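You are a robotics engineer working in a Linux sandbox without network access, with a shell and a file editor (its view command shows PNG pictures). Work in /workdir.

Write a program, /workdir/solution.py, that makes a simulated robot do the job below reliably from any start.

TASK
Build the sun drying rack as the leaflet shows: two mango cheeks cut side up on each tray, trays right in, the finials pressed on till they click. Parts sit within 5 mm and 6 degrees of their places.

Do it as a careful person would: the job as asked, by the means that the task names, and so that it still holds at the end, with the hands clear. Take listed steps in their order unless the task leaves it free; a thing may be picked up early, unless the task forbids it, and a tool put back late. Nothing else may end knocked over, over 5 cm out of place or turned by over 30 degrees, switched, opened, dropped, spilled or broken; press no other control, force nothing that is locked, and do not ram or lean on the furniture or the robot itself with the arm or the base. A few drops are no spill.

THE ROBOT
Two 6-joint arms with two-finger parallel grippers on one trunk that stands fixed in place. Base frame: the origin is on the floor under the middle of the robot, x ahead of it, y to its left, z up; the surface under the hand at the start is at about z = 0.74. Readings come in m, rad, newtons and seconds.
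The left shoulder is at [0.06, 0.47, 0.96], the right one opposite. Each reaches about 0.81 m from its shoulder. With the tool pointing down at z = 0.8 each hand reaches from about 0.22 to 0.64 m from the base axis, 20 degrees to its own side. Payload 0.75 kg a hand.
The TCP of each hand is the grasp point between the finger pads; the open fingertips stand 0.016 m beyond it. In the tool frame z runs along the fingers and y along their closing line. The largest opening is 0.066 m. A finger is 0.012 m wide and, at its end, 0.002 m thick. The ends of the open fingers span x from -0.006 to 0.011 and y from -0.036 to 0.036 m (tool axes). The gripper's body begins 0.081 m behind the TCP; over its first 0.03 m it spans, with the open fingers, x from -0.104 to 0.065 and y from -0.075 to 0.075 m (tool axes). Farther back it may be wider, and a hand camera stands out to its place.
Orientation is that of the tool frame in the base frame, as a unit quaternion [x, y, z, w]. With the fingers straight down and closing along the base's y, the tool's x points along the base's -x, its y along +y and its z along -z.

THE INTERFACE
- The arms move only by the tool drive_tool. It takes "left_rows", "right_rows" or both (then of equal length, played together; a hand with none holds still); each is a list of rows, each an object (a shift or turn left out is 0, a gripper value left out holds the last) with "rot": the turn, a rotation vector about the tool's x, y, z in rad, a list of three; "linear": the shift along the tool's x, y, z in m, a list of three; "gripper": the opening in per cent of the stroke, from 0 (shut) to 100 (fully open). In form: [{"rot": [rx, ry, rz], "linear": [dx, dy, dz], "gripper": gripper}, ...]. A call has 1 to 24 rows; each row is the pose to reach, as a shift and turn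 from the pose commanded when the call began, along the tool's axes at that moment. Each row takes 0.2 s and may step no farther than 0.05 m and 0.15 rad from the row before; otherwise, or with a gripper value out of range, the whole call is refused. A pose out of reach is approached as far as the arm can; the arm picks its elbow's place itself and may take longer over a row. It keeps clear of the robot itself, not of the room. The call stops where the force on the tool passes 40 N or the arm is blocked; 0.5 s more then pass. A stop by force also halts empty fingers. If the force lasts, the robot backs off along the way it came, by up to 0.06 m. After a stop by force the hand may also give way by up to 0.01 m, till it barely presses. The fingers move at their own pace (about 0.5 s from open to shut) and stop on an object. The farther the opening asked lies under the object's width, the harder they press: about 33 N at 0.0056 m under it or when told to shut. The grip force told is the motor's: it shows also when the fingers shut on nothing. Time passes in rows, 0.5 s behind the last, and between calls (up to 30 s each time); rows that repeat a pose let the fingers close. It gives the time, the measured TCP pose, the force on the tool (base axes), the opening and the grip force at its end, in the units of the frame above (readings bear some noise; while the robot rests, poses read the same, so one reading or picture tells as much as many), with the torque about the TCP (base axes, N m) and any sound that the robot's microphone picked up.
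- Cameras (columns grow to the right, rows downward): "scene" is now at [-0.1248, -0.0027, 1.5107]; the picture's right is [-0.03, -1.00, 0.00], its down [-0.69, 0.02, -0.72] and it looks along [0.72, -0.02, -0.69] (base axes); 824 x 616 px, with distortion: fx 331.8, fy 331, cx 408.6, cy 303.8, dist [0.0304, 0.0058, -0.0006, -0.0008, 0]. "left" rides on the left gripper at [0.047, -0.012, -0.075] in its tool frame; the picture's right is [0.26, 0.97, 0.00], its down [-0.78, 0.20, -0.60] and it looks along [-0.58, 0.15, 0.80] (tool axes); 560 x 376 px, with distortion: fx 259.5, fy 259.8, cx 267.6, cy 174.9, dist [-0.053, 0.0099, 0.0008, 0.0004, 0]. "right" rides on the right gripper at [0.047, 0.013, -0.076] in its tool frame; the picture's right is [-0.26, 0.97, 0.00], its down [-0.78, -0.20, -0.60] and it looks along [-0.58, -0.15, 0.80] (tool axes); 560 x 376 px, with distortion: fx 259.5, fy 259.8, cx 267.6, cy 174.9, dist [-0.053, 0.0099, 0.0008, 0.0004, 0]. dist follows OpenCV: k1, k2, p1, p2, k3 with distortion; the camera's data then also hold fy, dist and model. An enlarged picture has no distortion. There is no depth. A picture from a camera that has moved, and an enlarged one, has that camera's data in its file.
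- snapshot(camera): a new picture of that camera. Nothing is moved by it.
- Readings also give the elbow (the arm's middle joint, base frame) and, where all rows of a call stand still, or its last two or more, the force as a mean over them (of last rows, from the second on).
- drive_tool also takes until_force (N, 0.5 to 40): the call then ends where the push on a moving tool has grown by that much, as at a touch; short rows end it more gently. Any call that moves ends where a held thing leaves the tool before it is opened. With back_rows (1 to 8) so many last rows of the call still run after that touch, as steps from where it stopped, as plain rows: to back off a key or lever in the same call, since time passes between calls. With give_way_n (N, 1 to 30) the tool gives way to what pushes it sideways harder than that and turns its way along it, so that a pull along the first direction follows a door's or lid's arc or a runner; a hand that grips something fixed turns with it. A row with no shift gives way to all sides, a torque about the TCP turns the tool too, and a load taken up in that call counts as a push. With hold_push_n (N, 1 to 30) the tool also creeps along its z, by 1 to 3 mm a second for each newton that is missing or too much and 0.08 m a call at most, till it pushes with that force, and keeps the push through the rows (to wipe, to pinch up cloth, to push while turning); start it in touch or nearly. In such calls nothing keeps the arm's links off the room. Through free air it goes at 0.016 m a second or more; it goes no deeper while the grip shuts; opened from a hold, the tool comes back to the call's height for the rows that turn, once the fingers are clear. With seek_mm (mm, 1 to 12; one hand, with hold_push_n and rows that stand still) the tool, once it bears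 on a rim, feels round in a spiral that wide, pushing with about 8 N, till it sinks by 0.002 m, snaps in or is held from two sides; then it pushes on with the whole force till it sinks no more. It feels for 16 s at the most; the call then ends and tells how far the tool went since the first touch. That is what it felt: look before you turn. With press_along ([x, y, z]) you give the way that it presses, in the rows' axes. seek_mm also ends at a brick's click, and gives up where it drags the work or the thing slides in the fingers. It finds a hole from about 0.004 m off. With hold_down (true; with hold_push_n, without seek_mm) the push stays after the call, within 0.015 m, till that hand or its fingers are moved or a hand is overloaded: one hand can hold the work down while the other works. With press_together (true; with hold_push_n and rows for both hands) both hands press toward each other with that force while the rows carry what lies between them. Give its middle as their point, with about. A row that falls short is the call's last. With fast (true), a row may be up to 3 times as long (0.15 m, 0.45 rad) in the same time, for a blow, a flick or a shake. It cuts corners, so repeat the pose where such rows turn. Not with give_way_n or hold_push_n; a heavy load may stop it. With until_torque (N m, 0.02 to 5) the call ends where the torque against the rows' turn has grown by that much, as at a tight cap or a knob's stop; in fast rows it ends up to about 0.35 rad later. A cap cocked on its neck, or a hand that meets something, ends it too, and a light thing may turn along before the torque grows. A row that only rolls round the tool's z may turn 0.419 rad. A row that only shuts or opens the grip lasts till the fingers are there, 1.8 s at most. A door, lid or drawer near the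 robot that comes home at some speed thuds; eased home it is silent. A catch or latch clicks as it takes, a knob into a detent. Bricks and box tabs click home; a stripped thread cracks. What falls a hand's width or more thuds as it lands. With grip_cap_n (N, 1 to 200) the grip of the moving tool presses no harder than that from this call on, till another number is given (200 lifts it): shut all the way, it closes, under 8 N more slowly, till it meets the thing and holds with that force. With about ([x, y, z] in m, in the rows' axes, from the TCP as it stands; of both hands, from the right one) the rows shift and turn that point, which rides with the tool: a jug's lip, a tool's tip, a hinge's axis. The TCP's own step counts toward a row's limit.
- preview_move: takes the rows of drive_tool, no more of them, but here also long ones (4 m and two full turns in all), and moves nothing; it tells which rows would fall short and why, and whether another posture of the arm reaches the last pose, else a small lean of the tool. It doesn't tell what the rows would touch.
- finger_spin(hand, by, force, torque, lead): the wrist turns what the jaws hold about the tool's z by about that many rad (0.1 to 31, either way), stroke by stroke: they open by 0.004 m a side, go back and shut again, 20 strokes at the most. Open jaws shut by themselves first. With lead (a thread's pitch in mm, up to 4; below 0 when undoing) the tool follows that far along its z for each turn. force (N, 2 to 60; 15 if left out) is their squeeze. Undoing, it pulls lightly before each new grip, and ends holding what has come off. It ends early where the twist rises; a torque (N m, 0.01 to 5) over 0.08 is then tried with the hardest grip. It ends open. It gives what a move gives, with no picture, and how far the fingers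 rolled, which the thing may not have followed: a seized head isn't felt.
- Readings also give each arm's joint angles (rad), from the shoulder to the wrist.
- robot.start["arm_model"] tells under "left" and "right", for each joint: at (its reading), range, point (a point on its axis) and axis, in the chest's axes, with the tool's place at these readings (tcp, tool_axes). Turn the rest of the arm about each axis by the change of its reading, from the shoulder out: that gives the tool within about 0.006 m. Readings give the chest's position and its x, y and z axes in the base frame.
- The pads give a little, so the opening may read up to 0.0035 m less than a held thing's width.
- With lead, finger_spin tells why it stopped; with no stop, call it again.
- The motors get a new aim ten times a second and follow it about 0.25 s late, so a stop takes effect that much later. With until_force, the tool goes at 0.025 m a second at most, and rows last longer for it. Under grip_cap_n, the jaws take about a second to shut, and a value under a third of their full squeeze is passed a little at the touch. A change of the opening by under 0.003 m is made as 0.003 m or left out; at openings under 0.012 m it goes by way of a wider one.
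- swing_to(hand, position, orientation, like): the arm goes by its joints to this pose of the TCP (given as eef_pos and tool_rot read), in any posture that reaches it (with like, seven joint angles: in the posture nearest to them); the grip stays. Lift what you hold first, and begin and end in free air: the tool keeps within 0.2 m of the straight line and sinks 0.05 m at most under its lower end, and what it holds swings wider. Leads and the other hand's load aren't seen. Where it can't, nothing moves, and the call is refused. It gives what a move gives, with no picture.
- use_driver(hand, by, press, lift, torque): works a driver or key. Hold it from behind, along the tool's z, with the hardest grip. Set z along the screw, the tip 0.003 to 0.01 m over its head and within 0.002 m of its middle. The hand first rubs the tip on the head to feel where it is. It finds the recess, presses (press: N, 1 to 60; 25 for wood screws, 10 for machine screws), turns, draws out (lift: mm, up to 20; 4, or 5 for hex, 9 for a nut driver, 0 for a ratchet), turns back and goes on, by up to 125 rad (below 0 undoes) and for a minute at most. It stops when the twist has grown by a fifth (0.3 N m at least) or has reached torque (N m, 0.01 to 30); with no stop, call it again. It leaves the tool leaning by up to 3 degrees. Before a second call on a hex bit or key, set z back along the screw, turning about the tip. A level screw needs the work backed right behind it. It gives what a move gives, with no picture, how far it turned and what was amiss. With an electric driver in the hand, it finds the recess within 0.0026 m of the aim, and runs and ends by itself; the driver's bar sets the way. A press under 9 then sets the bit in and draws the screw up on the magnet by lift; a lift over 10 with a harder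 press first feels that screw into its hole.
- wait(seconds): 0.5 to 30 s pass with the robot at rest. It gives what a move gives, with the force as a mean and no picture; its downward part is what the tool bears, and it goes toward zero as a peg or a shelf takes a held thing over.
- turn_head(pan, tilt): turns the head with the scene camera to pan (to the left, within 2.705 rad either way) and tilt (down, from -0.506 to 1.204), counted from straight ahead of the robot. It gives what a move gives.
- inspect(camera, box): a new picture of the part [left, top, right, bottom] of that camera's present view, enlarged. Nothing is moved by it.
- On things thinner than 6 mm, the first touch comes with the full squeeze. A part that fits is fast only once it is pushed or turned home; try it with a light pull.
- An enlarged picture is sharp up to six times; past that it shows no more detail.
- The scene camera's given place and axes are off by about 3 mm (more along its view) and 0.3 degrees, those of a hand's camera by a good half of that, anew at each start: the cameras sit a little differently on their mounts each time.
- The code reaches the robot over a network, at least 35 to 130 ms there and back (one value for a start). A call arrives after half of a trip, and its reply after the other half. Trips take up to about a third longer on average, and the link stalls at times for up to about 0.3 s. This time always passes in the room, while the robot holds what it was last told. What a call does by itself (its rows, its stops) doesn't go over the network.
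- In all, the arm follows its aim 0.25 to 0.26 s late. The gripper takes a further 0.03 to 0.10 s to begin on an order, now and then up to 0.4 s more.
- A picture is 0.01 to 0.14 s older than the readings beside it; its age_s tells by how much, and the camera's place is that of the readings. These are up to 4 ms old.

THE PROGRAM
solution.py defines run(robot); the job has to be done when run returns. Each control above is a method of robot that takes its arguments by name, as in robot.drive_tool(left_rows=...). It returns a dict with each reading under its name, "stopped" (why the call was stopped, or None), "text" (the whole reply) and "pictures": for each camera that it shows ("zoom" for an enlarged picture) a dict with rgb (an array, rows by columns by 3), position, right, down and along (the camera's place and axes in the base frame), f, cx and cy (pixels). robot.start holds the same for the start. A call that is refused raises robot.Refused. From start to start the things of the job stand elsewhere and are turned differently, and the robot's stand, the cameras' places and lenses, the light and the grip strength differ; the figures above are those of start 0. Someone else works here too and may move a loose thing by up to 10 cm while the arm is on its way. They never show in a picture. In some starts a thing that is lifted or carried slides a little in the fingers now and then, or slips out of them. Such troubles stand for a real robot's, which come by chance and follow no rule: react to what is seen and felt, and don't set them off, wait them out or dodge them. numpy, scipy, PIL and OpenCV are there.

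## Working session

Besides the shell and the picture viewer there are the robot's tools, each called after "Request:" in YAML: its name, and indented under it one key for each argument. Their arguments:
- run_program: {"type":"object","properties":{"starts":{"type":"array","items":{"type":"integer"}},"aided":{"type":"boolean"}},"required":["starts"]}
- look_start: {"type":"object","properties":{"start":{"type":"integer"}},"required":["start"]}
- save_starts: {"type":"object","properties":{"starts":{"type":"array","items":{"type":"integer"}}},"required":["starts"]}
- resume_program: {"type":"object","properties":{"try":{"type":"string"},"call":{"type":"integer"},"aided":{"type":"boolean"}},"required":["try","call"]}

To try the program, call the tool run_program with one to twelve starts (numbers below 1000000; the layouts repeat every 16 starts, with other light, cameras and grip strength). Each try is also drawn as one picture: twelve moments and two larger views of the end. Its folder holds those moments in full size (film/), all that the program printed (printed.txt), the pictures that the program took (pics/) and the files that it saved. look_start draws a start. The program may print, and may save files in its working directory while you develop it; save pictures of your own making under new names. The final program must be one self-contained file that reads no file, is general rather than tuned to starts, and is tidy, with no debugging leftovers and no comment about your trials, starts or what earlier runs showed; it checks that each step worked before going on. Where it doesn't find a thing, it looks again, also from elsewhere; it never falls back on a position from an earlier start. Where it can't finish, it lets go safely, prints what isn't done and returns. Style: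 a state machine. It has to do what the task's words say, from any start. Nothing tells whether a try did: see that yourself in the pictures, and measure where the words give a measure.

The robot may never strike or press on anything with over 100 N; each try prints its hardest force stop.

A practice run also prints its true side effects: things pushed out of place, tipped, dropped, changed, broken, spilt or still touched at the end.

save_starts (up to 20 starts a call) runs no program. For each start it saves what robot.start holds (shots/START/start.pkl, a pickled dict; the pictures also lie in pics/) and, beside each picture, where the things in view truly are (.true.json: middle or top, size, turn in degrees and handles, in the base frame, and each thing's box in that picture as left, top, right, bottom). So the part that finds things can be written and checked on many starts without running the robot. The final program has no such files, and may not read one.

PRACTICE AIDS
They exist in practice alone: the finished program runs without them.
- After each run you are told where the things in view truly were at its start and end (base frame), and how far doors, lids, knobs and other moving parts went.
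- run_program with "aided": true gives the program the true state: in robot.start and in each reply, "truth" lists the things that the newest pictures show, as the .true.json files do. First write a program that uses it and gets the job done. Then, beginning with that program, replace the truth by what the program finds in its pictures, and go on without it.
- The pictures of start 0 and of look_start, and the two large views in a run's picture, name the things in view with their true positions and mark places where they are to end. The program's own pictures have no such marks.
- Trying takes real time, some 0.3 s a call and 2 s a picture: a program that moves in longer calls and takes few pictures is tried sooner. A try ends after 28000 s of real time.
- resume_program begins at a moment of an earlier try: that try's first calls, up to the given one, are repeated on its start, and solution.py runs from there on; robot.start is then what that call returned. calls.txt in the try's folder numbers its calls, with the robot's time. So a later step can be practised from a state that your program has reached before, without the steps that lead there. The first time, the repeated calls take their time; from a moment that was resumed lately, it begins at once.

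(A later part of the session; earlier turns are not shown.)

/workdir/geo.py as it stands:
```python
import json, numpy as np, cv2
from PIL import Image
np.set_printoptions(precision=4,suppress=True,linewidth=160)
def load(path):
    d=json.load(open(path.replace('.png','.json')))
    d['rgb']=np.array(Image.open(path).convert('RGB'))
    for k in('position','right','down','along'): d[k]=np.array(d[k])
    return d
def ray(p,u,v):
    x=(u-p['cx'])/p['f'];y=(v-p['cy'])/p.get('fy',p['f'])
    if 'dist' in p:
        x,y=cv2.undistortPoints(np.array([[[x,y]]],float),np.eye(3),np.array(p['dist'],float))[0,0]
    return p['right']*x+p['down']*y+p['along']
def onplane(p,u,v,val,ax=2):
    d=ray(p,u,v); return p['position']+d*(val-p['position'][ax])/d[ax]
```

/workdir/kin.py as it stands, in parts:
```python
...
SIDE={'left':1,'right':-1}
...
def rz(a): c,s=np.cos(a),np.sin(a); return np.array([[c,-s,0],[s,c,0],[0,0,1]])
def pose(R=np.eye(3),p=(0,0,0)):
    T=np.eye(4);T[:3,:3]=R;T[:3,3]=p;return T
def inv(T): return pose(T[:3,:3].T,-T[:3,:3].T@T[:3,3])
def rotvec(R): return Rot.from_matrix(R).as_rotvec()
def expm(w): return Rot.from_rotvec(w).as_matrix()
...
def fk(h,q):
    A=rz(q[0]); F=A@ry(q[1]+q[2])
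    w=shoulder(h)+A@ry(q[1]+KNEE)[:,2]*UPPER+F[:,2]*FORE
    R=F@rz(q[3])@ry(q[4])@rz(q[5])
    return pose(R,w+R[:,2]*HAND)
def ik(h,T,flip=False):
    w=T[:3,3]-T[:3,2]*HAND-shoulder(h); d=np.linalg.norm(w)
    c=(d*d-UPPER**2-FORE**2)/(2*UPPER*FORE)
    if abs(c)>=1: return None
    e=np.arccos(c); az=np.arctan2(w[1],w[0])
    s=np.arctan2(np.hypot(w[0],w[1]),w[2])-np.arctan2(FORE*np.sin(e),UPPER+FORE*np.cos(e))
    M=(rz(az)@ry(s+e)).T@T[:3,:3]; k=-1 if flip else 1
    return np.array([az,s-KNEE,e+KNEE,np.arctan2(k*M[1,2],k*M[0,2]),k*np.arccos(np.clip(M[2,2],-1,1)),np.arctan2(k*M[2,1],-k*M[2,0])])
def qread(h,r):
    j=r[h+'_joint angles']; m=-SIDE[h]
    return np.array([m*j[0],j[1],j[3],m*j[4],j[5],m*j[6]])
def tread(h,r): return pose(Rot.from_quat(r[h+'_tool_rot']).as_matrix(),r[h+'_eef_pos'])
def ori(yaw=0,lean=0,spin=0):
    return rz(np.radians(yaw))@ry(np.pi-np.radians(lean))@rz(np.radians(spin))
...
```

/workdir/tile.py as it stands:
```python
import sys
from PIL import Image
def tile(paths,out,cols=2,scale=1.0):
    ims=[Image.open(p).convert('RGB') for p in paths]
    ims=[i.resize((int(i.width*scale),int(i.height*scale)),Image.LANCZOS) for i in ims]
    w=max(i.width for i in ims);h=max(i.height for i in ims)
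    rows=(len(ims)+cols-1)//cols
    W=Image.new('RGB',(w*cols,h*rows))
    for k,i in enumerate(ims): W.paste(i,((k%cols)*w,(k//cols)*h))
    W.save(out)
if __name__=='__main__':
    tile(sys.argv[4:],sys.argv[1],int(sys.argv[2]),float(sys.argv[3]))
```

```bash
cd /workdir; cat > mlib.py <<'E'
import pickle
MOUNT={'left':pose(expm([-0.5445,-0.4185,1.265]),[0.0468,-0.0127,-0.075]),'right':pose(expm([-0.450,-0.582,1.760]),[0.046,0.0122,-0.0757])}
def aim(h,cam,target,off=24):
    d=np.array(target)-cam; yaw=np.degrees(np.arctan2(d[1],d[0])); el=np.degrees(np.arctan2(np.hypot(d[0],d[1]),-d[2]))
    R=ori(yaw,el-off); return pose(R,np.array(cam)-R@MOUNT[h][:3,3])
def ok(q): return q is not None and 0.5<q[2]<2.9 and -1.7<q[1]<1.15 and abs(q[3])<2.9 and -1.7<q[4]<2.1 and abs(q[5])<2.9
class Bot:
    def __init__(s,robot):
        s.r=robot; s.last=robot.start; s.log=[]; s.moves=[]
        s.cmd={h:tread(h,s.last) for h in SIDE}
    def rows(s,h,Ts,grip=None,**kw):
        for i in range(0,len(Ts),24):
            rows=[]
            for T in Ts[i:i+24]:
                D=inv(s.cmd[h])@T; rows.append({'linear':D[:3,3].tolist(),'rot':rotvec(D[:3,:3]).tolist()})
                if grip is not None: rows[-1]['gripper']=grip
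            s.last=s.r.drive_tool(**{h+'_rows':rows},**kw); s.cmd[h]=T
            s.moves.append((h,T,{k:v for k,v in s.last.items() if k!='pictures'}))
            extra=[x for x in s.last['text'].split('\n') if not x.startswith(('left_','right_','chest','head','t:')) and 'joints allow' not in x]
            if extra: print(extra)
    def go(s,h,T,grip=None,hold=0,quiet=False):
        q0=ik(h,s.cmd[h]); q1=ik(h,T)
        if not ok(q1): print('unreachable',h,T[:3,3],q1); return False
        n=1
        while True:
            Ts=[fk(h,q0+(q1-q0)*k/n) for k in range(n+1)]
            if all(np.linalg.norm(a[:3,3]-b[:3,3])<0.045 and np.linalg.norm(rotvec(a[:3,:3].T@b[:3,:3]))<0.14 for a,b in zip(Ts,Ts[1:])) and np.abs(q1-q0).max()/n<0.2: break
            n+=1
        s.rows(h,Ts[1:]+[Ts[-1]]*hold,grip)
        if not quiet: s.rep(h)
        return True
    def rep(s,h):
        M=tread(h,s.last); T=s.cmd[h]
        print(h[0],'t',s.last['t'],T[:3,3].round(3),'err',((M-T)[:3,3]*1e3).round(1),'dq',((qread(h,s.last)-ik(h,T))*1e3).round(),s.last['stopped'] or '')
    def shot(s,cam,box=None,tag=''):
        r=s.r.snapshot(camera=cam) if box is None else s.r.inspect(camera=cam,box=list(map(float,box)))
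        p=list(r['pictures'].values())[0]
        s.log.append(dict(tag=tag,cam=cam,pic=p,read={k:v for k,v in s.last.items() if k not in('pictures',)},truth=r.get('truth')))
        return p
    def save(s): pickle.dump((s.log,s.moves),open('log.pkl','wb'))
def proj(p,X):
    d=np.array(X)-p['position']; z=d@p['along']
    return np.array([p['cx']+p['f']*(d@p['right'])/z,p['cy']+p['f']*(d@p['down'])/z])
E
cat kin.py mlib.py > solution.py; cat >> solution.py <<'E'
def run(robot):
    b=Bot(robot)
    def view(h,cam,tg,w,tag):
        T=aim(h,np.array(cam),tg); U=T.copy(); U[2,3]=max(U[2,3],1.0)
        if not ok(ik(h,T)): print('no',tag,ik(h,T)); return
        b.go(h,U,quiet=True); b.go(h,T,hold=3); p=b.shot(h,tag=tag); u,v=proj(p,tg)
        b.shot(h,[max(0,u-w*1.49),max(0,v-w),max(0,u-w*1.49)+2.98*w,max(0,v-w)+2*w],tag=tag+'z'); b.go(h,U,quiet=True)
    b.go('left',pose(ori(),[0.35,0.40,1.05]))
    view('right',[0.57,-0.47,0.95],[0.575,-0.217,0.84],110,'ladR')
    view('right',[0.44,-0.42,0.93],[0.575,-0.217,0.84],110,'ladRF')
    view('right',[0.31,-0.20,0.95],[0.575,-0.19,0.84],110,'ladF')
    view('right',[0.50,-0.359,0.98],[0.575,-0.359,0.76],100,'roofT')
    view('right',[0.38,-0.36,0.89],[0.575,-0.359,0.76],90,'roofF')
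    view('right',[0.24,-0.39,0.87],[0.372,-0.392,0.76],60,'cheekF')
    view('right',[0.372,-0.56,0.86],[0.372,-0.392,0.76],50,'cheekS')
    b.go('right',pose(ori(),[0.35,-0.40,1.05]))
    view('left',[0.50,0.11,0.96],[0.575,-0.152,0.84],110,'ladL')
    view('left',[0.35,0.333,0.97],[0.411,0.333,0.76],110,'trayT')
    view('left',[0.39,0.168,0.87],[0.573,0.168,0.76],100,'trayF')
    view('left',[0.411,0.52,0.87],[0.411,0.333,0.76],100,'trayS')
    view('left',[0.381,0.20,0.86],[0.381,0.083,0.76],35,'fin')
    view('left',[0.42,0.06,0.93],[0.575,-0.018,0.76],110,'base')
    b.save()
E
```

```text
(no output)
```

Request:
run_program:
  starts: [12]
  aided: true

```text
start 12: the program ran to its end; ended at 80 s after 67 calls; force stops 0; side effects: none; picture: runs/004_start12/film.png
truly, at the start (base frame, m): ladder side middle [0.575, -0.157, 0.842], turned -90.0 degrees; ladder side middle [0.575, -0.222, 0.842], turned -90.0 degrees; cane tray middle [0.573, 0.168, 0.757], turned -90.0 degrees; mango cheek middle [0.419, -0.067, 0.759], turned -78.0 degrees; mango cheek middle [0.438, -0.16, 0.759], turned -63.0 degrees; cane tray middle [0.573, 0.333, 0.757], turned -90.0 degrees; mango cheek middle [0.372, -0.287, 0.759], turned 5.0 degrees; mango cheek middle [0.447, -0.287, 0.759], turned 0.0 degrees; cane tray middle [0.411, 0.333, 0.757], turned -90.0 degrees; mango cheek middle [0.372, -0.392, 0.759], turned 10.0 degrees; mango cheek middle [0.447, -0.392, 0.759], turned 5.0 degrees; net roof middle [0.575, -0.359, 0.763], turned -90.0 degrees; red finial middle [0.375, 0.208, 0.758], turned -90.0 degrees; red finial middle [0.455, 0.237, 0.758], turned -58.0 degrees; red finial middle [0.381, 0.083, 0.758], turned 162.0 degrees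; red finial middle [0.462, 0.123, 0.758], turned 39.0 degrees
truly, at the end (base frame, m): ladder side middle [0.575, -0.157, 0.842], turned -90.0 degrees; ladder side middle [0.575, -0.222, 0.842], turned -90.0 degrees; cane tray middle [0.573, 0.168, 0.757], turned -90.0 degrees; mango cheek middle [0.419, -0.067, 0.759], turned -78.0 degrees; mango cheek middle [0.438, -0.16, 0.759], turned -63.0 degrees; cane tray middle [0.573, 0.333, 0.757], turned -90.0 degrees; mango cheek middle [0.372, -0.287, 0.759], turned 5.0 degrees; mango cheek middle [0.447, -0.287, 0.759], turned 0.0 degrees; cane tray middle [0.411, 0.333, 0.757], turned -90.0 degrees; mango cheek middle [0.372, -0.392, 0.759], turned 10.0 degrees; mango cheek middle [0.447, -0.392, 0.759], turned 5.0 degrees; net roof middle [0.575, -0.359, 0.763], turned -90.0 degrees; red finial middle [0.375, 0.208, 0.758], turned -90.0 degrees; red finial middle [0.455, 0.237, 0.758], turned -58.0 degrees; red finial middle [0.381, 0.083, 0.758], turned 162.0 degrees; red finial middle [0.462, 0.123, 0.758], turned 39.0 degrees
l t 2.4 [0.35 0.4  1.05] err [ 4.7 -2.7 -3.2] dq [  5.  23. -13. -14.  -4.   7.] 
r t 7.5 [ 0.584 -0.385  0.925] err [ 1.  -0.5  4.4] dq [ -3.   1. -10.   7.   8.   2.] 
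r t 11.9 [ 0.498 -0.355  0.91 ] err [1.2 0.2 6.3] dq [-5. -7. -5.  8. 11.  1.] 
r t 18.2 [ 0.396 -0.209  0.927] err [0.8 0.7 7.1] dq [  0. -13.  -4.   1.   3.  -2.] 
r t 23.2 [ 0.539 -0.371  0.9  ] err [1.5 1.  5.6] dq [-1. -7. -9.  6.  4. -0.] 
r t 28.1 [ 0.459 -0.372  0.851] err [2.2 1.2 6.1] dq [ -1. -11.  -6.  34.   0. -26.] 
r t 33.3 [ 0.315 -0.403  0.822] err [4.7 4.4 4.4] dq [  5.  -8. -12.   9.  -5.  -1.] 
['the right wrist leant on something, up to 15 N', 'stops so far: 1', 'stopped in row 15 (right hand): the arm was blocked; the commanded pose is now the measured one']
['the right wrist leant on something, up to 24 N', 'stops so far: 2', 'stopped in row 3 (right hand): the arm was blocked; the commanded pose is now the measured one']
r t 39.8 [ 0.384 -0.479  0.825] err [ -7.1  16.5 161.8] dq [  68. -384. -152. -141.  368.  464.] stopped in row 3 (right hand): the arm was blocked; the commanded pose is now the measured one
['the right wrist leant on something, up to 4 N', 'stops so far: 2']
['stops so far: 2']
r t 44.4 [ 0.35 -0.4   1.05] err [  6.1  31.1 161.1] dq [ 126.  218. -801.  -63.  637.  166.] 
['stops so far: 2']
['stops so far: 2']
l t 49.0 [0.536 0.032 0.936] err [ 3.  -0.7  4.1] dq [  3.  10. -30.   1.  16. -10.] 
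['stops so far: 2']
['stops so far: 2']
['stops so far: 2']
l t 55.0 [0.386 0.346 0.889] err [ 2.1 -2.9  3.2] dq [  1.   1. -14. -12.  10.   2.] 
['stops so far: 2']
['stops so far: 2']
['stops so far: 2']
l t 59.9 [0.471 0.181 0.835] err [ 3.2 -2.6  5.9] dq [  3.  -3. -18. -25.   6.  17.] 
['stops so far: 2']
['stops so far: 2']
['stops so far: 2']
l t 67.3 [0.424 0.438 0.836] err [ 1.9 -3.3  1.2] dq [ -5.   6.  -8. -14.   7.  -3.] 
['stops so far: 2']
['stops so far: 2']
['stops so far: 2']
l t 73.2 [0.394 0.125 0.812] err [ 3.5 -3.6  4.5] dq [  1.   2. -20.  -2.  11.  -0.] 
['stops so far: 2']
['stops so far: 2']
['stops so far: 2']
l t 79.1 [0.489 0.039 0.877] err [ 3.6 -1.7  4.6] dq [  6.   9. -33. -15.  19.   9.] 
['stops so far: 2']
```

```bash
cd /workdir
python3 - <<'E'
import pickle,numpy as np
from PIL import Image
L,M=pickle.load(open('runs/004_start12/log.pkl','rb'))
for l in L: Image.fromarray(np.rot90(l['pic']['rgb'],2)).save(f"pics/v_{l['tag']}.png")
print([(l['tag'],l['pic']['rgb'].shape) for l in L[:4]])
E
python3 tile.py pics/a.png 3 1 pics/v_ladRz.png pics/v_ladRFz.png pics/v_ladFz.png pics/v_ladLz.png pics/v_roofTz.png pics/v_roofFz.png pics/v_trayTz.png pics/v_trayFz.png pics/v_traySz.png pics/v_cheekFz.png pics/v_finz.png pics/v_basez.png
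```

```text
[('ladR', (376, 560, 3)), ('ladRz', (375, 560, 3)), ('ladRF', (376, 560, 3)), ('ladRFz', (375, 560, 3))]
```

View /workdir/pics/a.png

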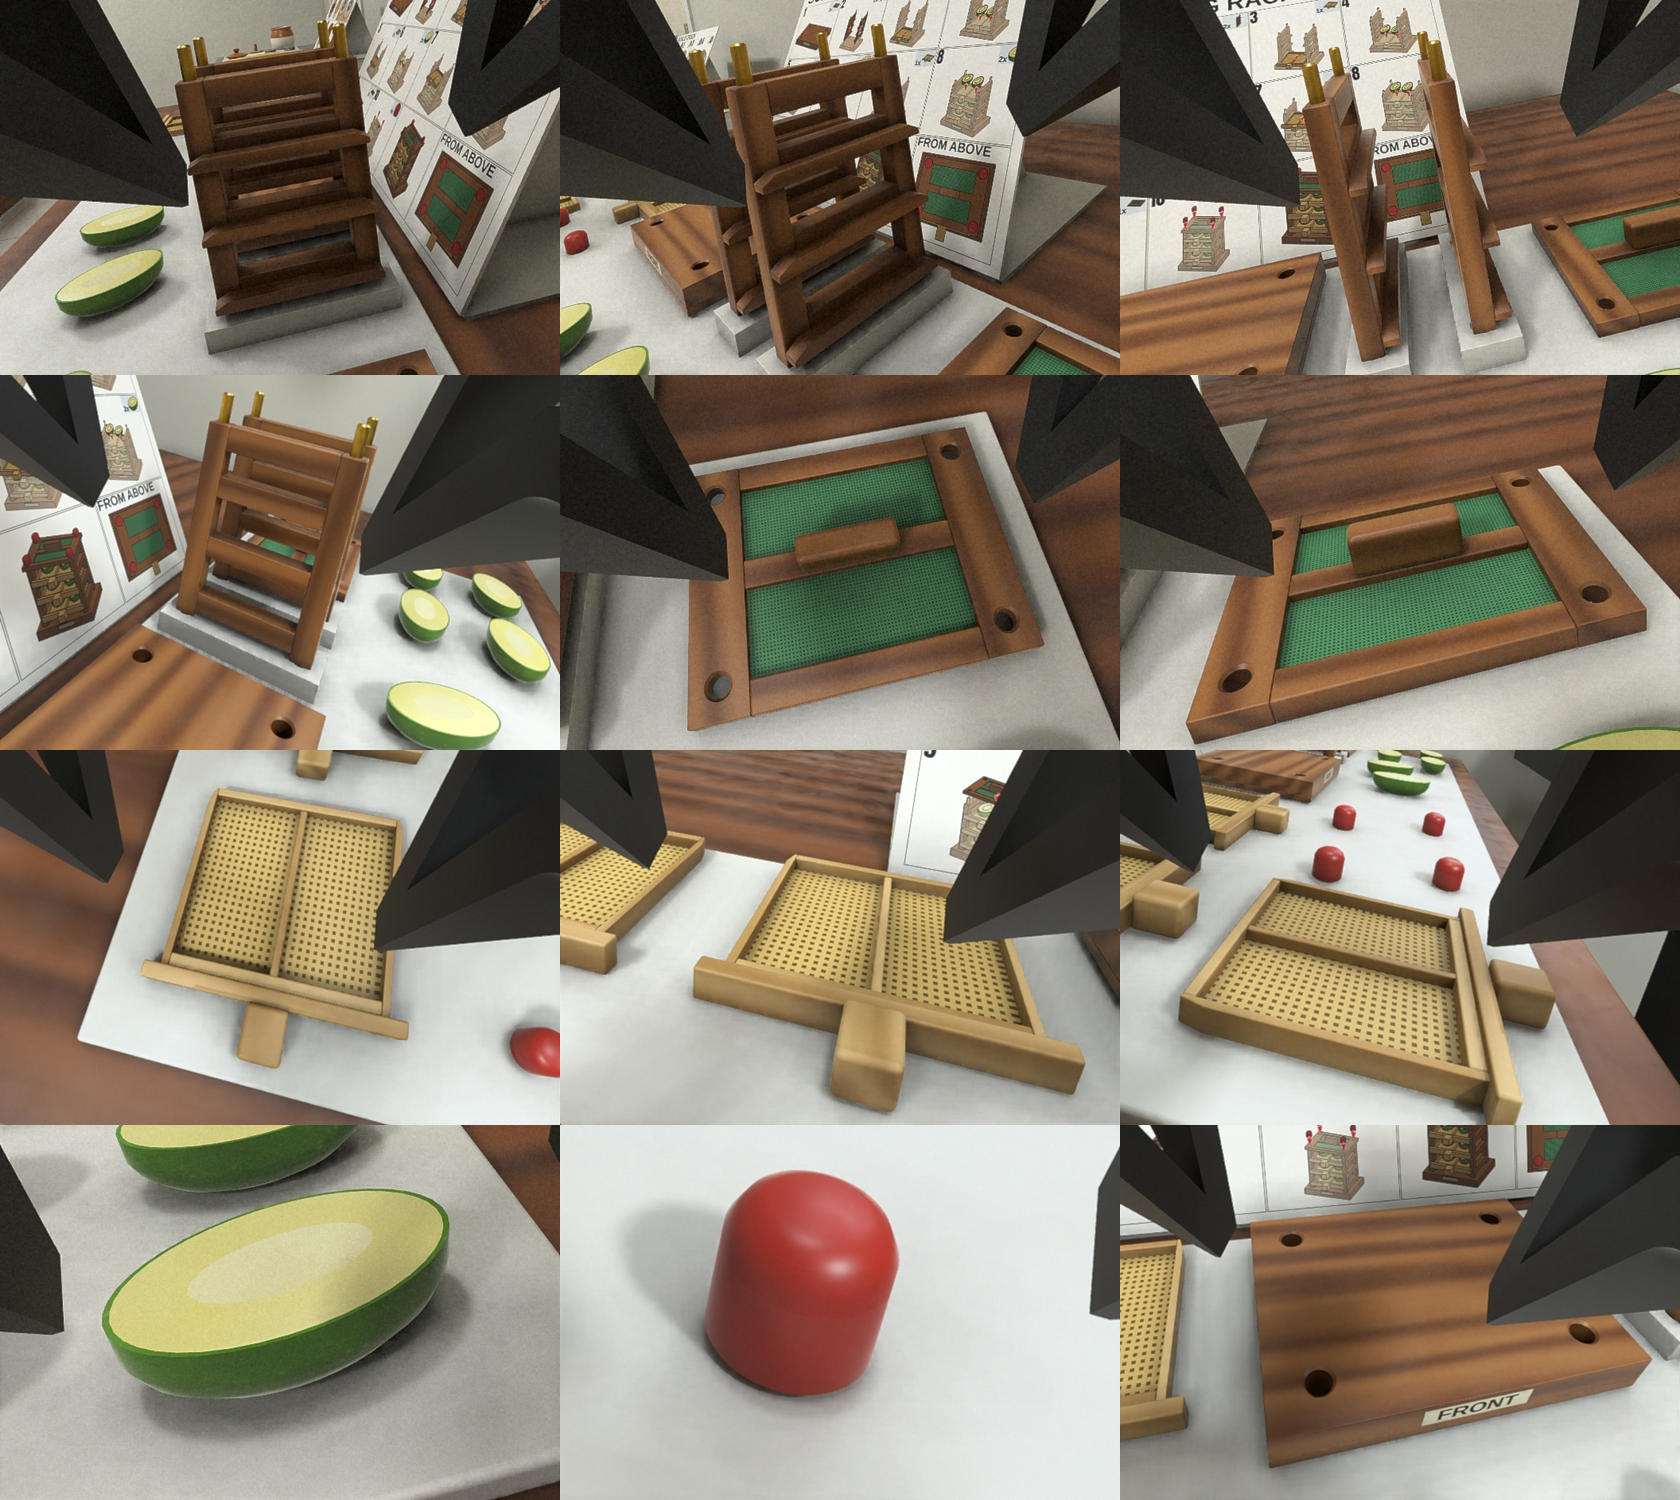

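```bash
cd /workdir; cat > vis.py <<'E'
import cv2
from kin import *
from scipy.spatial.transform import Rotation as Rot
def apply(T,P): return np.asarray(P)@T[:3,:3].T+T[:3,3]
def planar(x,y,z,yaw): return pose(rz(yaw),(x,y,z))
class Picture:
    def __init__(s,d):
        s.rgb=d['rgb']; s.h,s.w=s.rgb.shape[:2]
        s.f=np.array([d['f'],d.get('fy',d['f'])]); s.c=np.array([d['cx'],d['cy']]); s.dist=np.array(d.get('dist',[0]*5),float)
        U,_,V=np.linalg.svd(np.c_[d['right'],d['down'],d['along']]); s.given=pose(U@V,d['position']); s.T=s.given.copy()
        s.img=cv2.GaussianBlur(np.log(s.rgb.astype(np.float32)+25),(0,0),0.7)
    def pixels(s,X):
        z=np.maximum(X[...,2],1e-3); x=X[...,0]/z; y=X[...,1]/z; r=np.minimum(x*x+y*y,3.0); k1,k2,p1,p2,_=s.dist
        g=1+k1*r+k2*r*r
        return np.stack([x*g+2*p1*x*y+p2*(r+2*x*x),y*g+p1*(r+2*y*y)+2*p2*x*y],-1)*s.f+s.c+PIX
    def project(s,P): return s.pixels(apply(inv(s.T),P))
    def rays(s,uv):
        n=((np.asarray(uv,float)-s.c-PIX)/s.f).reshape(-1,1,2)
        n=cv2.undistortPoints(n,np.eye(3),s.dist).reshape(-1,2)
        return np.c_[n,np.ones(len(n))]@s.T[:3,:3].T
    def on_plane(s,uv,val,ax=2):
        d=s.rays(uv); return s.T[:3,3]+d*((val-s.T[ax,3])/d[:,ax])[:,None]
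PIX=-0.5
class Shape:
    """boxes (x0,x1,y0,y1,z0,z1[,bevel]); rods (x,y,r,z0,z1); rings (x,y,z,a,b)"""
    def __init__(s,boxes=(),rods=(),rings=(),cores=(),step=0.004):
        s.lo=np.array([b[0:6:2] for b in list(boxes)+list(cores)]+[(x-.8*r,y-.8*r,a) for x,y,r,a,b in rods]).reshape(-1,3)
        s.hi=np.array([b[1:6:2] for b in list(boxes)+list(cores)]+[(x+.8*r,y+.8*r,b) for x,y,r,a,b in rods]).reshape(-1,3)
        E=np.eye(3); rows=[]
        for i,b in enumerate(boxes):
            r=b[6] if len(b)>6 else 0.0
            for ax in range(3):
                j,k=[a for a in range(3) if a!=ax]; L=s.hi[i,ax]-s.lo[i,ax]
                n=max(1,int(round((L-0.002)/step)))
                for sj in(-1,1):
                    for sk in(-1,1):
                        for t in (np.arange(n)+.5)/n:
                            p=np.zeros(3); p[ax]=s.lo[i,ax]+0.001+t*(L-0.002)
                            p[j]=(s.hi if sj>0 else s.lo)[i,j]; p[k]=(s.hi if sk>0 else s.lo)[i,k]
                            a,c=sj*E[j],sk*E[k]
                            if s.inside(p+3e-4*(a-c)) or s.inside(p+3e-4*(c-a)): continue
                            rows.append((p-r*(a+c),E[ax],a,c,r,0,(i,ax,sj,sk)))
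        for i,(x,y,r,a,b) in enumerate(rods):
            n=max(2,int(round((b-a)/step*2)))
            for t in (np.arange(n)+1)/(n+1):
                for sg in(-1,1): rows.append(((x,y,a+t*(b-a)),sg*E[2],E[0]*0,E[0]*0,r,1,(100+i,0,sg,0)))
        for i,(x,y,z,a,b) in enumerate(rings):
            n=max(16,int(np.pi*(a+b)/step))
            for t in np.arange(n)*2*np.pi/n:
                tn=np.array([-a*np.sin(t),b*np.cos(t),0])
                rows.append(((x+a*np.cos(t),y+b*np.sin(t),z),tn/np.linalg.norm(tn),E[2],-E[2]*0,0,2,(200+i,0,0,0)))
        s.P,s.t,s.n1,s.n2,s.r,s.kind,s.id=[np.array(c) for c in zip(*rows)]
    def inside(s,p): return bool(np.any(np.all((p>s.lo)&(p<s.hi),1)))
    def outline(s,eye):
        v=eye-s.P; v/=np.linalg.norm(v,axis=1)[:,None]
        f1=(v*s.n1).sum(1); f2=(v*s.n2).sum(1)
        m=np.cross(s.t,v); ln=np.linalg.norm(m,axis=1); m/=np.maximum(ln,1e-9)[:,None]
        box=s.kind==0; crease=box&(f1>0)&(f2>0)
        m[box&((m*(s.n1+s.n2)).sum(1)<0)]*=-1
        m[crease]=(s.n1+s.n2)[crease]*0.7071
        keep=np.where(box,np.maximum(f1,f2)>0.03,np.where(s.kind==2,f1>0.15,True))&(ln>0.15)
        return s.P+m*s.r[:,None],keep,crease
    def blocks(s,P,eye):
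        if not len(s.lo): return np.zeros(len(P),bool)
        d=eye-P; L=np.linalg.norm(d,axis=1); d=d/L[:,None]; d=np.where(np.abs(d)<1e-9,1e-9,d)
        a=(s.lo[None]+3e-4-P[:,None])/d[:,None]; b=(s.hi[None]-3e-4-P[:,None])/d[:,None]
        t0=np.minimum(a,b).max(2); t1=np.maximum(a,b).min(2)
        return ((t1>np.maximum(t0,0)+0.0015)&(t0<L[:,None])).any(1)
def samples(pic,scene,which=None,creases=False,mask=None):
    """visible edge points of scene=[(shape,T)]: world points, tangents, part index, sample index"""
    eye=pic.T[:3,3]; out=[]
    for i,(sh,T) in enumerate(scene):
        if which is not None and i not in which: continue
        P,keep,cr=sh.outline(apply(inv(T),eye))
        if not creases: keep&=~cr
        W=apply(T,P); X=apply(inv(pic.T),W); uv=pic.pixels(X)
        keep&=(X[:,2]>0.02)&(uv>3).all(1)&(uv[:,0]<pic.w-4)&(uv[:,1]<pic.h-4)&(np.hypot(X[:,0],X[:,1])<1.7*X[:,2])
        idx=np.flatnonzero(keep)
        if mask is not None: idx=idx[~mask[uv[idx,1].astype(int),uv[idx,0].astype(int)]]
        for s2,T2 in scene:
            if len(idx): J=inv(T2); idx=idx[~s2.blocks(apply(J,W[idx]),apply(J,eye))]
        out.append((W[idx],sh.t[idx]@T[:3,:3].T,np.full(len(idx),i),idx))
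    return [np.concatenate(c) for c in zip(*out)]
def normals(pic,W,t):
    uv=pic.project(W); d=pic.project(W+t*1e-4)-uv; d/=np.linalg.norm(d,axis=1)[:,None]+1e-12
    return uv,d,np.c_[-d[:,1],d[:,0]]
def find_edges(pic,uv,d,n,reach):
    off=np.arange(-np.ceil(reach)-1.5,np.ceil(reach)+1.6,0.5); prof=0
    for a in(-1.2,0,1.2):
        q=(uv[:,None]+off[None,:,None]*n[:,None]+a*d[:,None]).astype(np.float32)
        prof=prof+cv2.remap(pic.img,q[...,0],q[...,1],cv2.INTER_LINEAR,borderMode=cv2.BORDER_REPLICATE)/3
    g=prof[:,2:]-prof[:,:-2]; mean=g.mean(2,keepdims=True)
    g=np.sqrt(mean[...,0]**2+4*((g-mean)**2).mean(2)); off=off[1:-1]
    peak=(g[:,1:-1]>=g[:,:-2])&(g[:,1:-1]>g[:,2:])&(g[:,1:-1]>0.03)
    sc=np.where(peak,np.minimum(g[:,1:-1],0.25)*np.exp(-0.5*(off[1:-1]/(0.7*reach))**2),0)
    k=sc.argmax(1)+1; i=np.arange(len(k)); a,b,c=g[i,k-1],g[i,k],g[i,k+1]
    return off[k]+0.25*(a-c)/np.minimum(a-2*b+c,-1e-6),np.where(sc.max(1)>0,b,0)
def twist(v): return pose(expm(v[3:]),v[:3])
def refine_cam(pic,scene,mask=None,reaches=(8,8,5,5,3,3,2,2),prior=(0.02,0.1),creases=False):
    for rch in reaches:
        W,t,_,_=samples(pic,scene,mask=mask,creases=creases)
        uv,d,n=normals(pic,W,t); e,g=find_edges(pic,uv,d,n,rch)
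        X=apply(inv(pic.T),W)
        J=np.stack([((pic.pixels(apply(inv(twist(v)),X))-uv)*n).sum(1)/1e-5 for v in np.eye(6)*1e-5],1)
        x=np.zeros(6); w0=np.minimum(g/0.12,1)
        for _ in range(4):
            r=e-J@x; w=w0/(1+(r/(0.25*rch))**2)
            x=np.linalg.solve(J.T@(J*w[:,None])+np.diag(np.repeat(np.array(prior)**-2.,3)),J.T@(w*e))
        pic.T=pic.T@twist(x)
    r=e-J@x
    return float((w0*np.exp(-0.5*(r/0.7)**2)).mean()),len(r)
def overlay(pic,scene,path=None,k=2,mask=None,creases=True,rot=False,crop=None):
    im=cv2.resize(pic.rgb,None,fx=k,fy=k,interpolation=cv2.INTER_CUBIC)
    W,t,_,_=samples(pic,scene,mask=mask,creases=creases)
    for u,v in (pic.project(W)+.5)*k-.5: cv2.circle(im,(int(u*16),int(v*16)),14,(0,255,255),-1,cv2.LINE_AA,4)
    if crop is not None: im=im[crop[1]*k:crop[3]*k,crop[0]*k:crop[2]*k]
    if rot: im=np.ascontiguousarray(np.rot90(im,2))
    if path: cv2.imwrite(path,im[...,::-1])
    return im
E
cat > parts0.py <<'E'
from vis import *
D=dict(bx=.066,by=.088,bh=.020,hx=.046,hy=.065,hr=.0062,
 px=.008,py=.007,z0=.016,z1=.163,pr=.004,l1=.030,ls=.044,lt=.004,lw=.017,ru=.006,rd=.012,rt=.006,tr=.018,lx=.054,
 hox=.0625,hoy=.018,hoh=.016,hoc=0.,
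 rx=.060,ry=.078,rh=.010,rr=.0057,rbx=.045,rby=.051,rmx=.008,khx=.006,khy=.025,
 ty=.056,tb=.0695,tf=-.042,tbf=-.0495,th=.014,tbh=.018,tw=.004,ky=.010,k0=.0,k1=.018,td=.002,tdh=.010,tfl=.003,tfw=.005,
 mx0=.315,mx1=.645,my0=-.45,my1=.42,ca=.021,cb=.037,fr=.010)
def build(D):
    g=type('G',(),D); S={}
    holes=[(a*g.hx,b*g.hy) for a in(-1,1) for b in(-1,1)]
    S['base']=Shape([(-g.bx,g.bx,-g.by,g.by,0,g.bh)],rings=[(x,y,g.bh,g.hr,g.hr) for x,y in holes])
    B=[(a*g.hx-g.px,a*g.hx+g.px,-g.py,g.py,g.z0,g.z1,.001) for a in(-1,1)]+[(-g.hx+g.px,g.hx-g.px,-g.rt,g.rt,g.z1-g.tr,g.z1,.001)]
    for k in range(3):
        z=g.l1+k*g.ls
        B+=[(-g.hx+g.px,g.hx-g.px,-g.rt,g.rt,z-g.rd,z+g.ru,.001),(-g.lx,g.lx,-g.lw,-g.rt,z-g.lt,z)]
    S['side']=Shape(B,rods=[(a*g.hx,0,g.pr,g.z1,.185) for a in(-1,1)])
    S['holder']=Shape([(-g.hox,g.hox,g.hoc-g.hoy,g.hoc+g.hoy,0,g.hoh)])
    S['roof']=Shape([(-g.rx,g.rx,-g.ry,-g.rby,0,g.rh),(-g.rx,g.rx,g.rby,g.ry,0,g.rh),(-g.rx,-g.rbx,-g.rby,g.rby,0,g.rh),(g.rbx,g.rx,-g.rby,g.rby,0,g.rh),(-g.rmx,g.rmx,-g.rby,g.rby,0,g.rh),(-g.khx,g.khx,-g.khy,g.khy,g.rh,.030,.002)],rings=[(x,y,g.rh,g.rr,g.rr) for x,y in holes],cores=[(-g.rx,g.rx,-g.ry,g.ry,0,.004)])
    S['tray']=Shape([(g.tf,g.tb,-g.ty,-g.ty+g.tw,0,g.th),(g.tf,g.tb,g.ty-g.tw,g.ty,0,g.th),(g.tb-g.tw,g.tb,-g.ty+g.tw,g.ty-g.tw,0,g.th),(g.tf,g.tf+g.tfw,-g.ty+g.tw,g.ty-g.tw,0,g.th),(g.tf+g.tfw,g.tb-g.tw,-g.td,g.td,0,g.tdh),(g.tbf,g.tf,-.065,.065,0,g.tbh,.001),(-.0695,g.tbf,-g.ky,g.ky,g.k0,g.k1,.002)],cores=[(g.tf,g.tb,-g.ty,g.ty,0,g.tfl)])
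    S['mat']=Shape([(g.mx0,g.mx1,g.my0,g.my1,-.008,0)],step=0.01)
    S['cheek']=Shape(rings=[(0,0,.022,g.ca,g.cb)],cores=[(-.014,.014,-.025,.025,0,.02)])
    S['finial']=Shape(rods=[(0,0,g.fr,0.001,.014)])
    return S
def scene12(S,truth,b=(0.575,-0.018)):
    sc=[(S['base'],planar(b[0],b[1],.748,0)),(S['mat'],planar(b[0]-.575,b[1]+.018,.748,0))]
    for y in(-.134,-.199): sc+=[(S['side'],planar(b[0],b[1]+y,.750,0)),(S['holder'],planar(b[0],b[1]+y,.748,0))]
    for t in truth:
        n=t['name'].split()[-1]; x,y,z=t['centre']; a=np.radians(t['yaw'])
        if n in('tray','roof'): sc.append((S[n],planar(x,y,.748,a+np.pi/2)))
        if n in('cheek','finial'): sc.append((S[n],planar(x,y,.748,a)))
    return sc
E
cat > t1.py <<'E'
from parts0 import *
import geo,json
S=build(D); truth=json.load(open('shots/12/pics/000_scene.true.json'))['things']
sc=scene12(S,truth)
p=Picture(geo.load('runs/002_start12/pics/003_scene.png'))
print(p.on_plane([[175,396],[607,369],[210,281],[562,264]],.748))
for n in('009','011','010'):
    p=Picture(geo.load(f'runs/002_start12/pics/{n}_zoom.png')); p.T[:3,3]+=[.0065,-.008,0]
    print(refine_cam(p,[s for s in sc if s[0] is not S['mat']]),p.T[:3,3]-p.given[:3,3],np.degrees(rotvec(p.T[:3,:3]@p.given[:3,:3].T)))
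    overlay(p,sc,f'pics/o{n}.png',k=2)
E
python3 t1.py
```

```text
[[ 0.3214  0.4226  0.748 ]
 [ 0.3267 -0.4454  0.748 ]
 [ 0.6375  0.4308  0.748 ]
 [ 0.6415 -0.4483  0.748 ]]
(0.5217584814350397, 1012) [ 0.0098 -0.0029  0.0018] [ 0.0912  0.1882 -0.5196]
(0.5363182806775768, 700) [-0.0028 -0.0016 -0.0003] [-0.022  -0.3138 -0.3782]
(0.37081706917320356, 755) [-0.0281  0.0034 -0.0213] [-0.2264 -2.2072 -0.6846]
```

View /workdir/pics/o009.png

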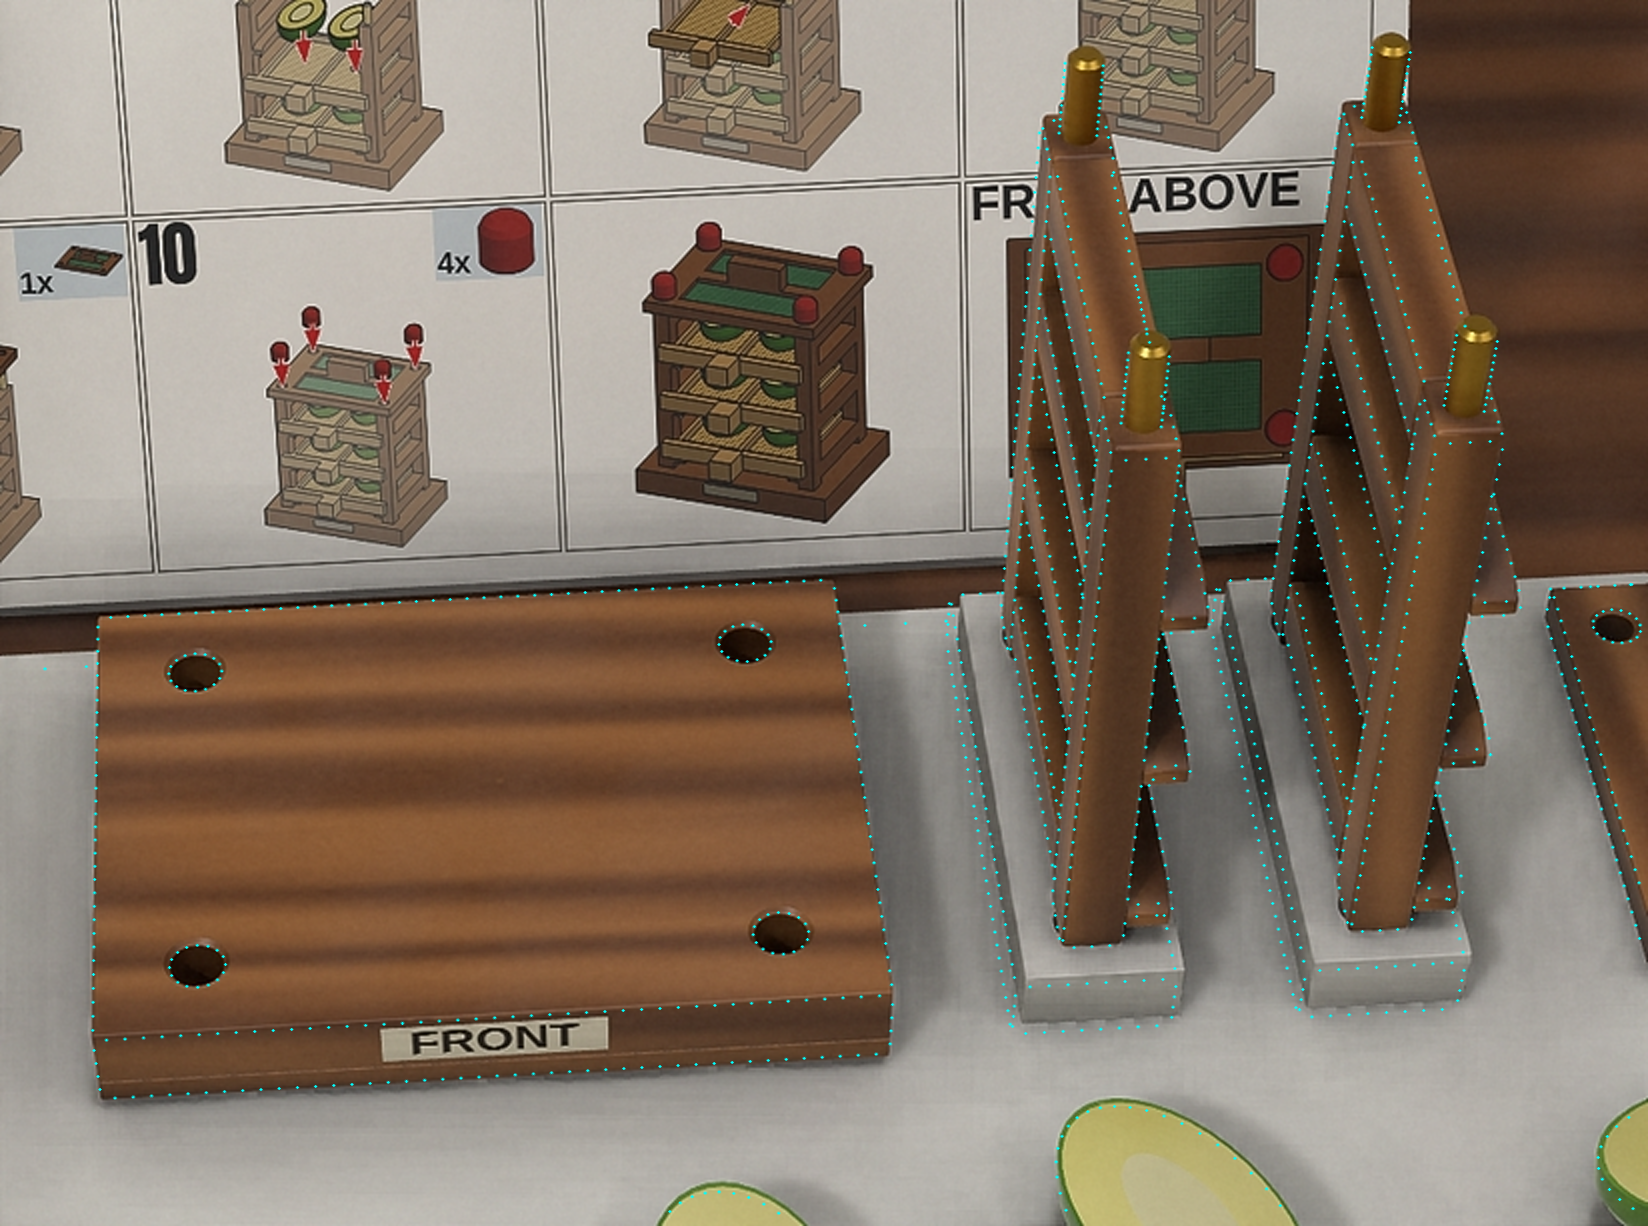

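```bash
cd /workdir; cat >> vis.py <<'E'
MOUNT={'left':pose(expm([-0.5445,-0.4185,1.265]),[0.0468,-0.0127,-0.075]),'right':pose(expm([-0.450,-0.582,1.760]),[0.046,0.0122,-0.0757])}
FINGER=np.array([(x,y,z) for xs,ys,z in (((-0.004,0.009),(0,0.002),0.016),((-0.026,0.031),(0.001,0.021),-0.046),((-0.02,0.025),(0.002,0.024),-0.075)) for x in xs for y in ys])
def finger_mask(pic,h,opening,grow=0.002):
    m=np.zeros((pic.h,pic.w),np.uint8); J=inv(MOUNT[h])
    for sg in(-1,1):
        V=FINGER*[1,sg,1]+[0,sg*opening/2,0]
        P=np.concatenate([V[i]+np.linspace(0,1,12)[:,None]*(V[j]-V[i]) for i in range(12) for j in range(i)])
        X=apply(J,P); X=X[(X[:,2]>0.006)&(np.hypot(X[:,0],X[:,1])<1.73*X[:,2])]
        cv2.fillConvexPoly(m,cv2.convexHull(np.clip(pic.pixels(X),-2e4,2e4).astype(np.int32)),1)
    k=int(grow/0.09*pic.f[0])*2+1
    return cv2.dilate(m,cv2.getStructuringElement(cv2.MORPH_ELLIPSE,(k,k)))>0
E
cat > t2.py <<'E'
from parts0 import *
import pickle,json,time
S=build(D); truth=json.load(open('shots/12/pics/000_scene.true.json'))['things']
sc=[s for s in scene12(S,truth)]
L,M=pickle.load(open('runs/004_start12/log.pkl','rb'))
rng=np.random.default_rng(0); out=[];ims=[]
for l,lz in zip(L[::2],L[1::2]):
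    if l['tag']=='cheekS': continue
    p=Picture(l['pic']); h=l['cam']; m=finger_mask(p,h,.066); best=None
    for k in range(14):
        p.T=(p.given if k<7 else best[1])@twist(np.r_[rng.normal(0,.004,3),rng.normal(0,.03 if k<7 else .012,3)]*(k>0))
        s=refine_cam(p,sc,m,reaches=(14,14,10,8,6,4,3,2))
        if best is None or s[0]>best[0][0]: best=(s,p.T.copy())
    p.T=best[1]; E=inv(p.given@inv(MOUNT[h]))@p.T@inv(MOUNT[h])
    print(l['tag'],best[0],(E[:3,3]*1e3).round(1),np.degrees(rotvec(E[:3,:3])).round(1))
    out.append((l,lz,p.T))
    im=overlay(p,sc,k=1,mask=m,creases=False); im[cv2.morphologyEx(finger_mask(p,h,.066,0).astype(np.uint8),cv2.MORPH_GRADIENT,np.ones((2,2)))>0]=(255,0,255); ims.append(np.rot90(im,2))
pickle.dump(out,open('views1.pkl','wb'))
cv2.imwrite('pics/a.png',np.vstack([np.hstack([ims[i] for i in r]) for r in((0,2,3),(6,7,11))])[...,::-1])
E
time python3 t2.py
```

```text
ladR (0.4446113465226774, 775) [-0.8  0.7 -2.5] [ 0.9  0.3 -3.3]
ladRF (0.45352233300901207, 827) [-1.3 -2.  -2.1] [ 0.6  0.3 -3.1]
ladF (0.5621725097674876, 1092) [ 3.8  3.  -2.7] [-0.2  0.2 -2.4]
roofT (0.5384646427106617, 327) [ 3.6 -2.9 -0.1] [-1.6 -0.8 -3. ]
roofF (0.4992263898471789, 322) [ 1.5 -0.4 -2.1] [-0.5 -0.3 -2.2]
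cheekF (0.6574091159632794, 325) [ 2.6  1.1 -1.2] [-0.3 -0.4 -2.5]
ladL (0.49508261436292433, 868) [12.1 -1.5 -3.5] [2.3 0.6 1.6]
trayT (0.4293330638874494, 480) [ 14.9  15.9 -22.1] [4.4 4.3 2.6]
trayF (0.4361475232550106, 462) [ 4.9 13.7  0.7] [-3.1 -1.9  1.6]
trayS (0.4877103104348817, 1469) [ -3.4   2.3 -17.3] [ 2.  -1.9  2. ]
fin (0.5637203974018558, 886) [ 4.4  0.8 -3.2] [3.1 0.  1.8]
base (0.41415842596901176, 349) [ -6.4 -18.4  23.7] [-1.7 -0.1  3.6]
real	0m22.678s
user	0m22.766s
sys	0m0.104s
```

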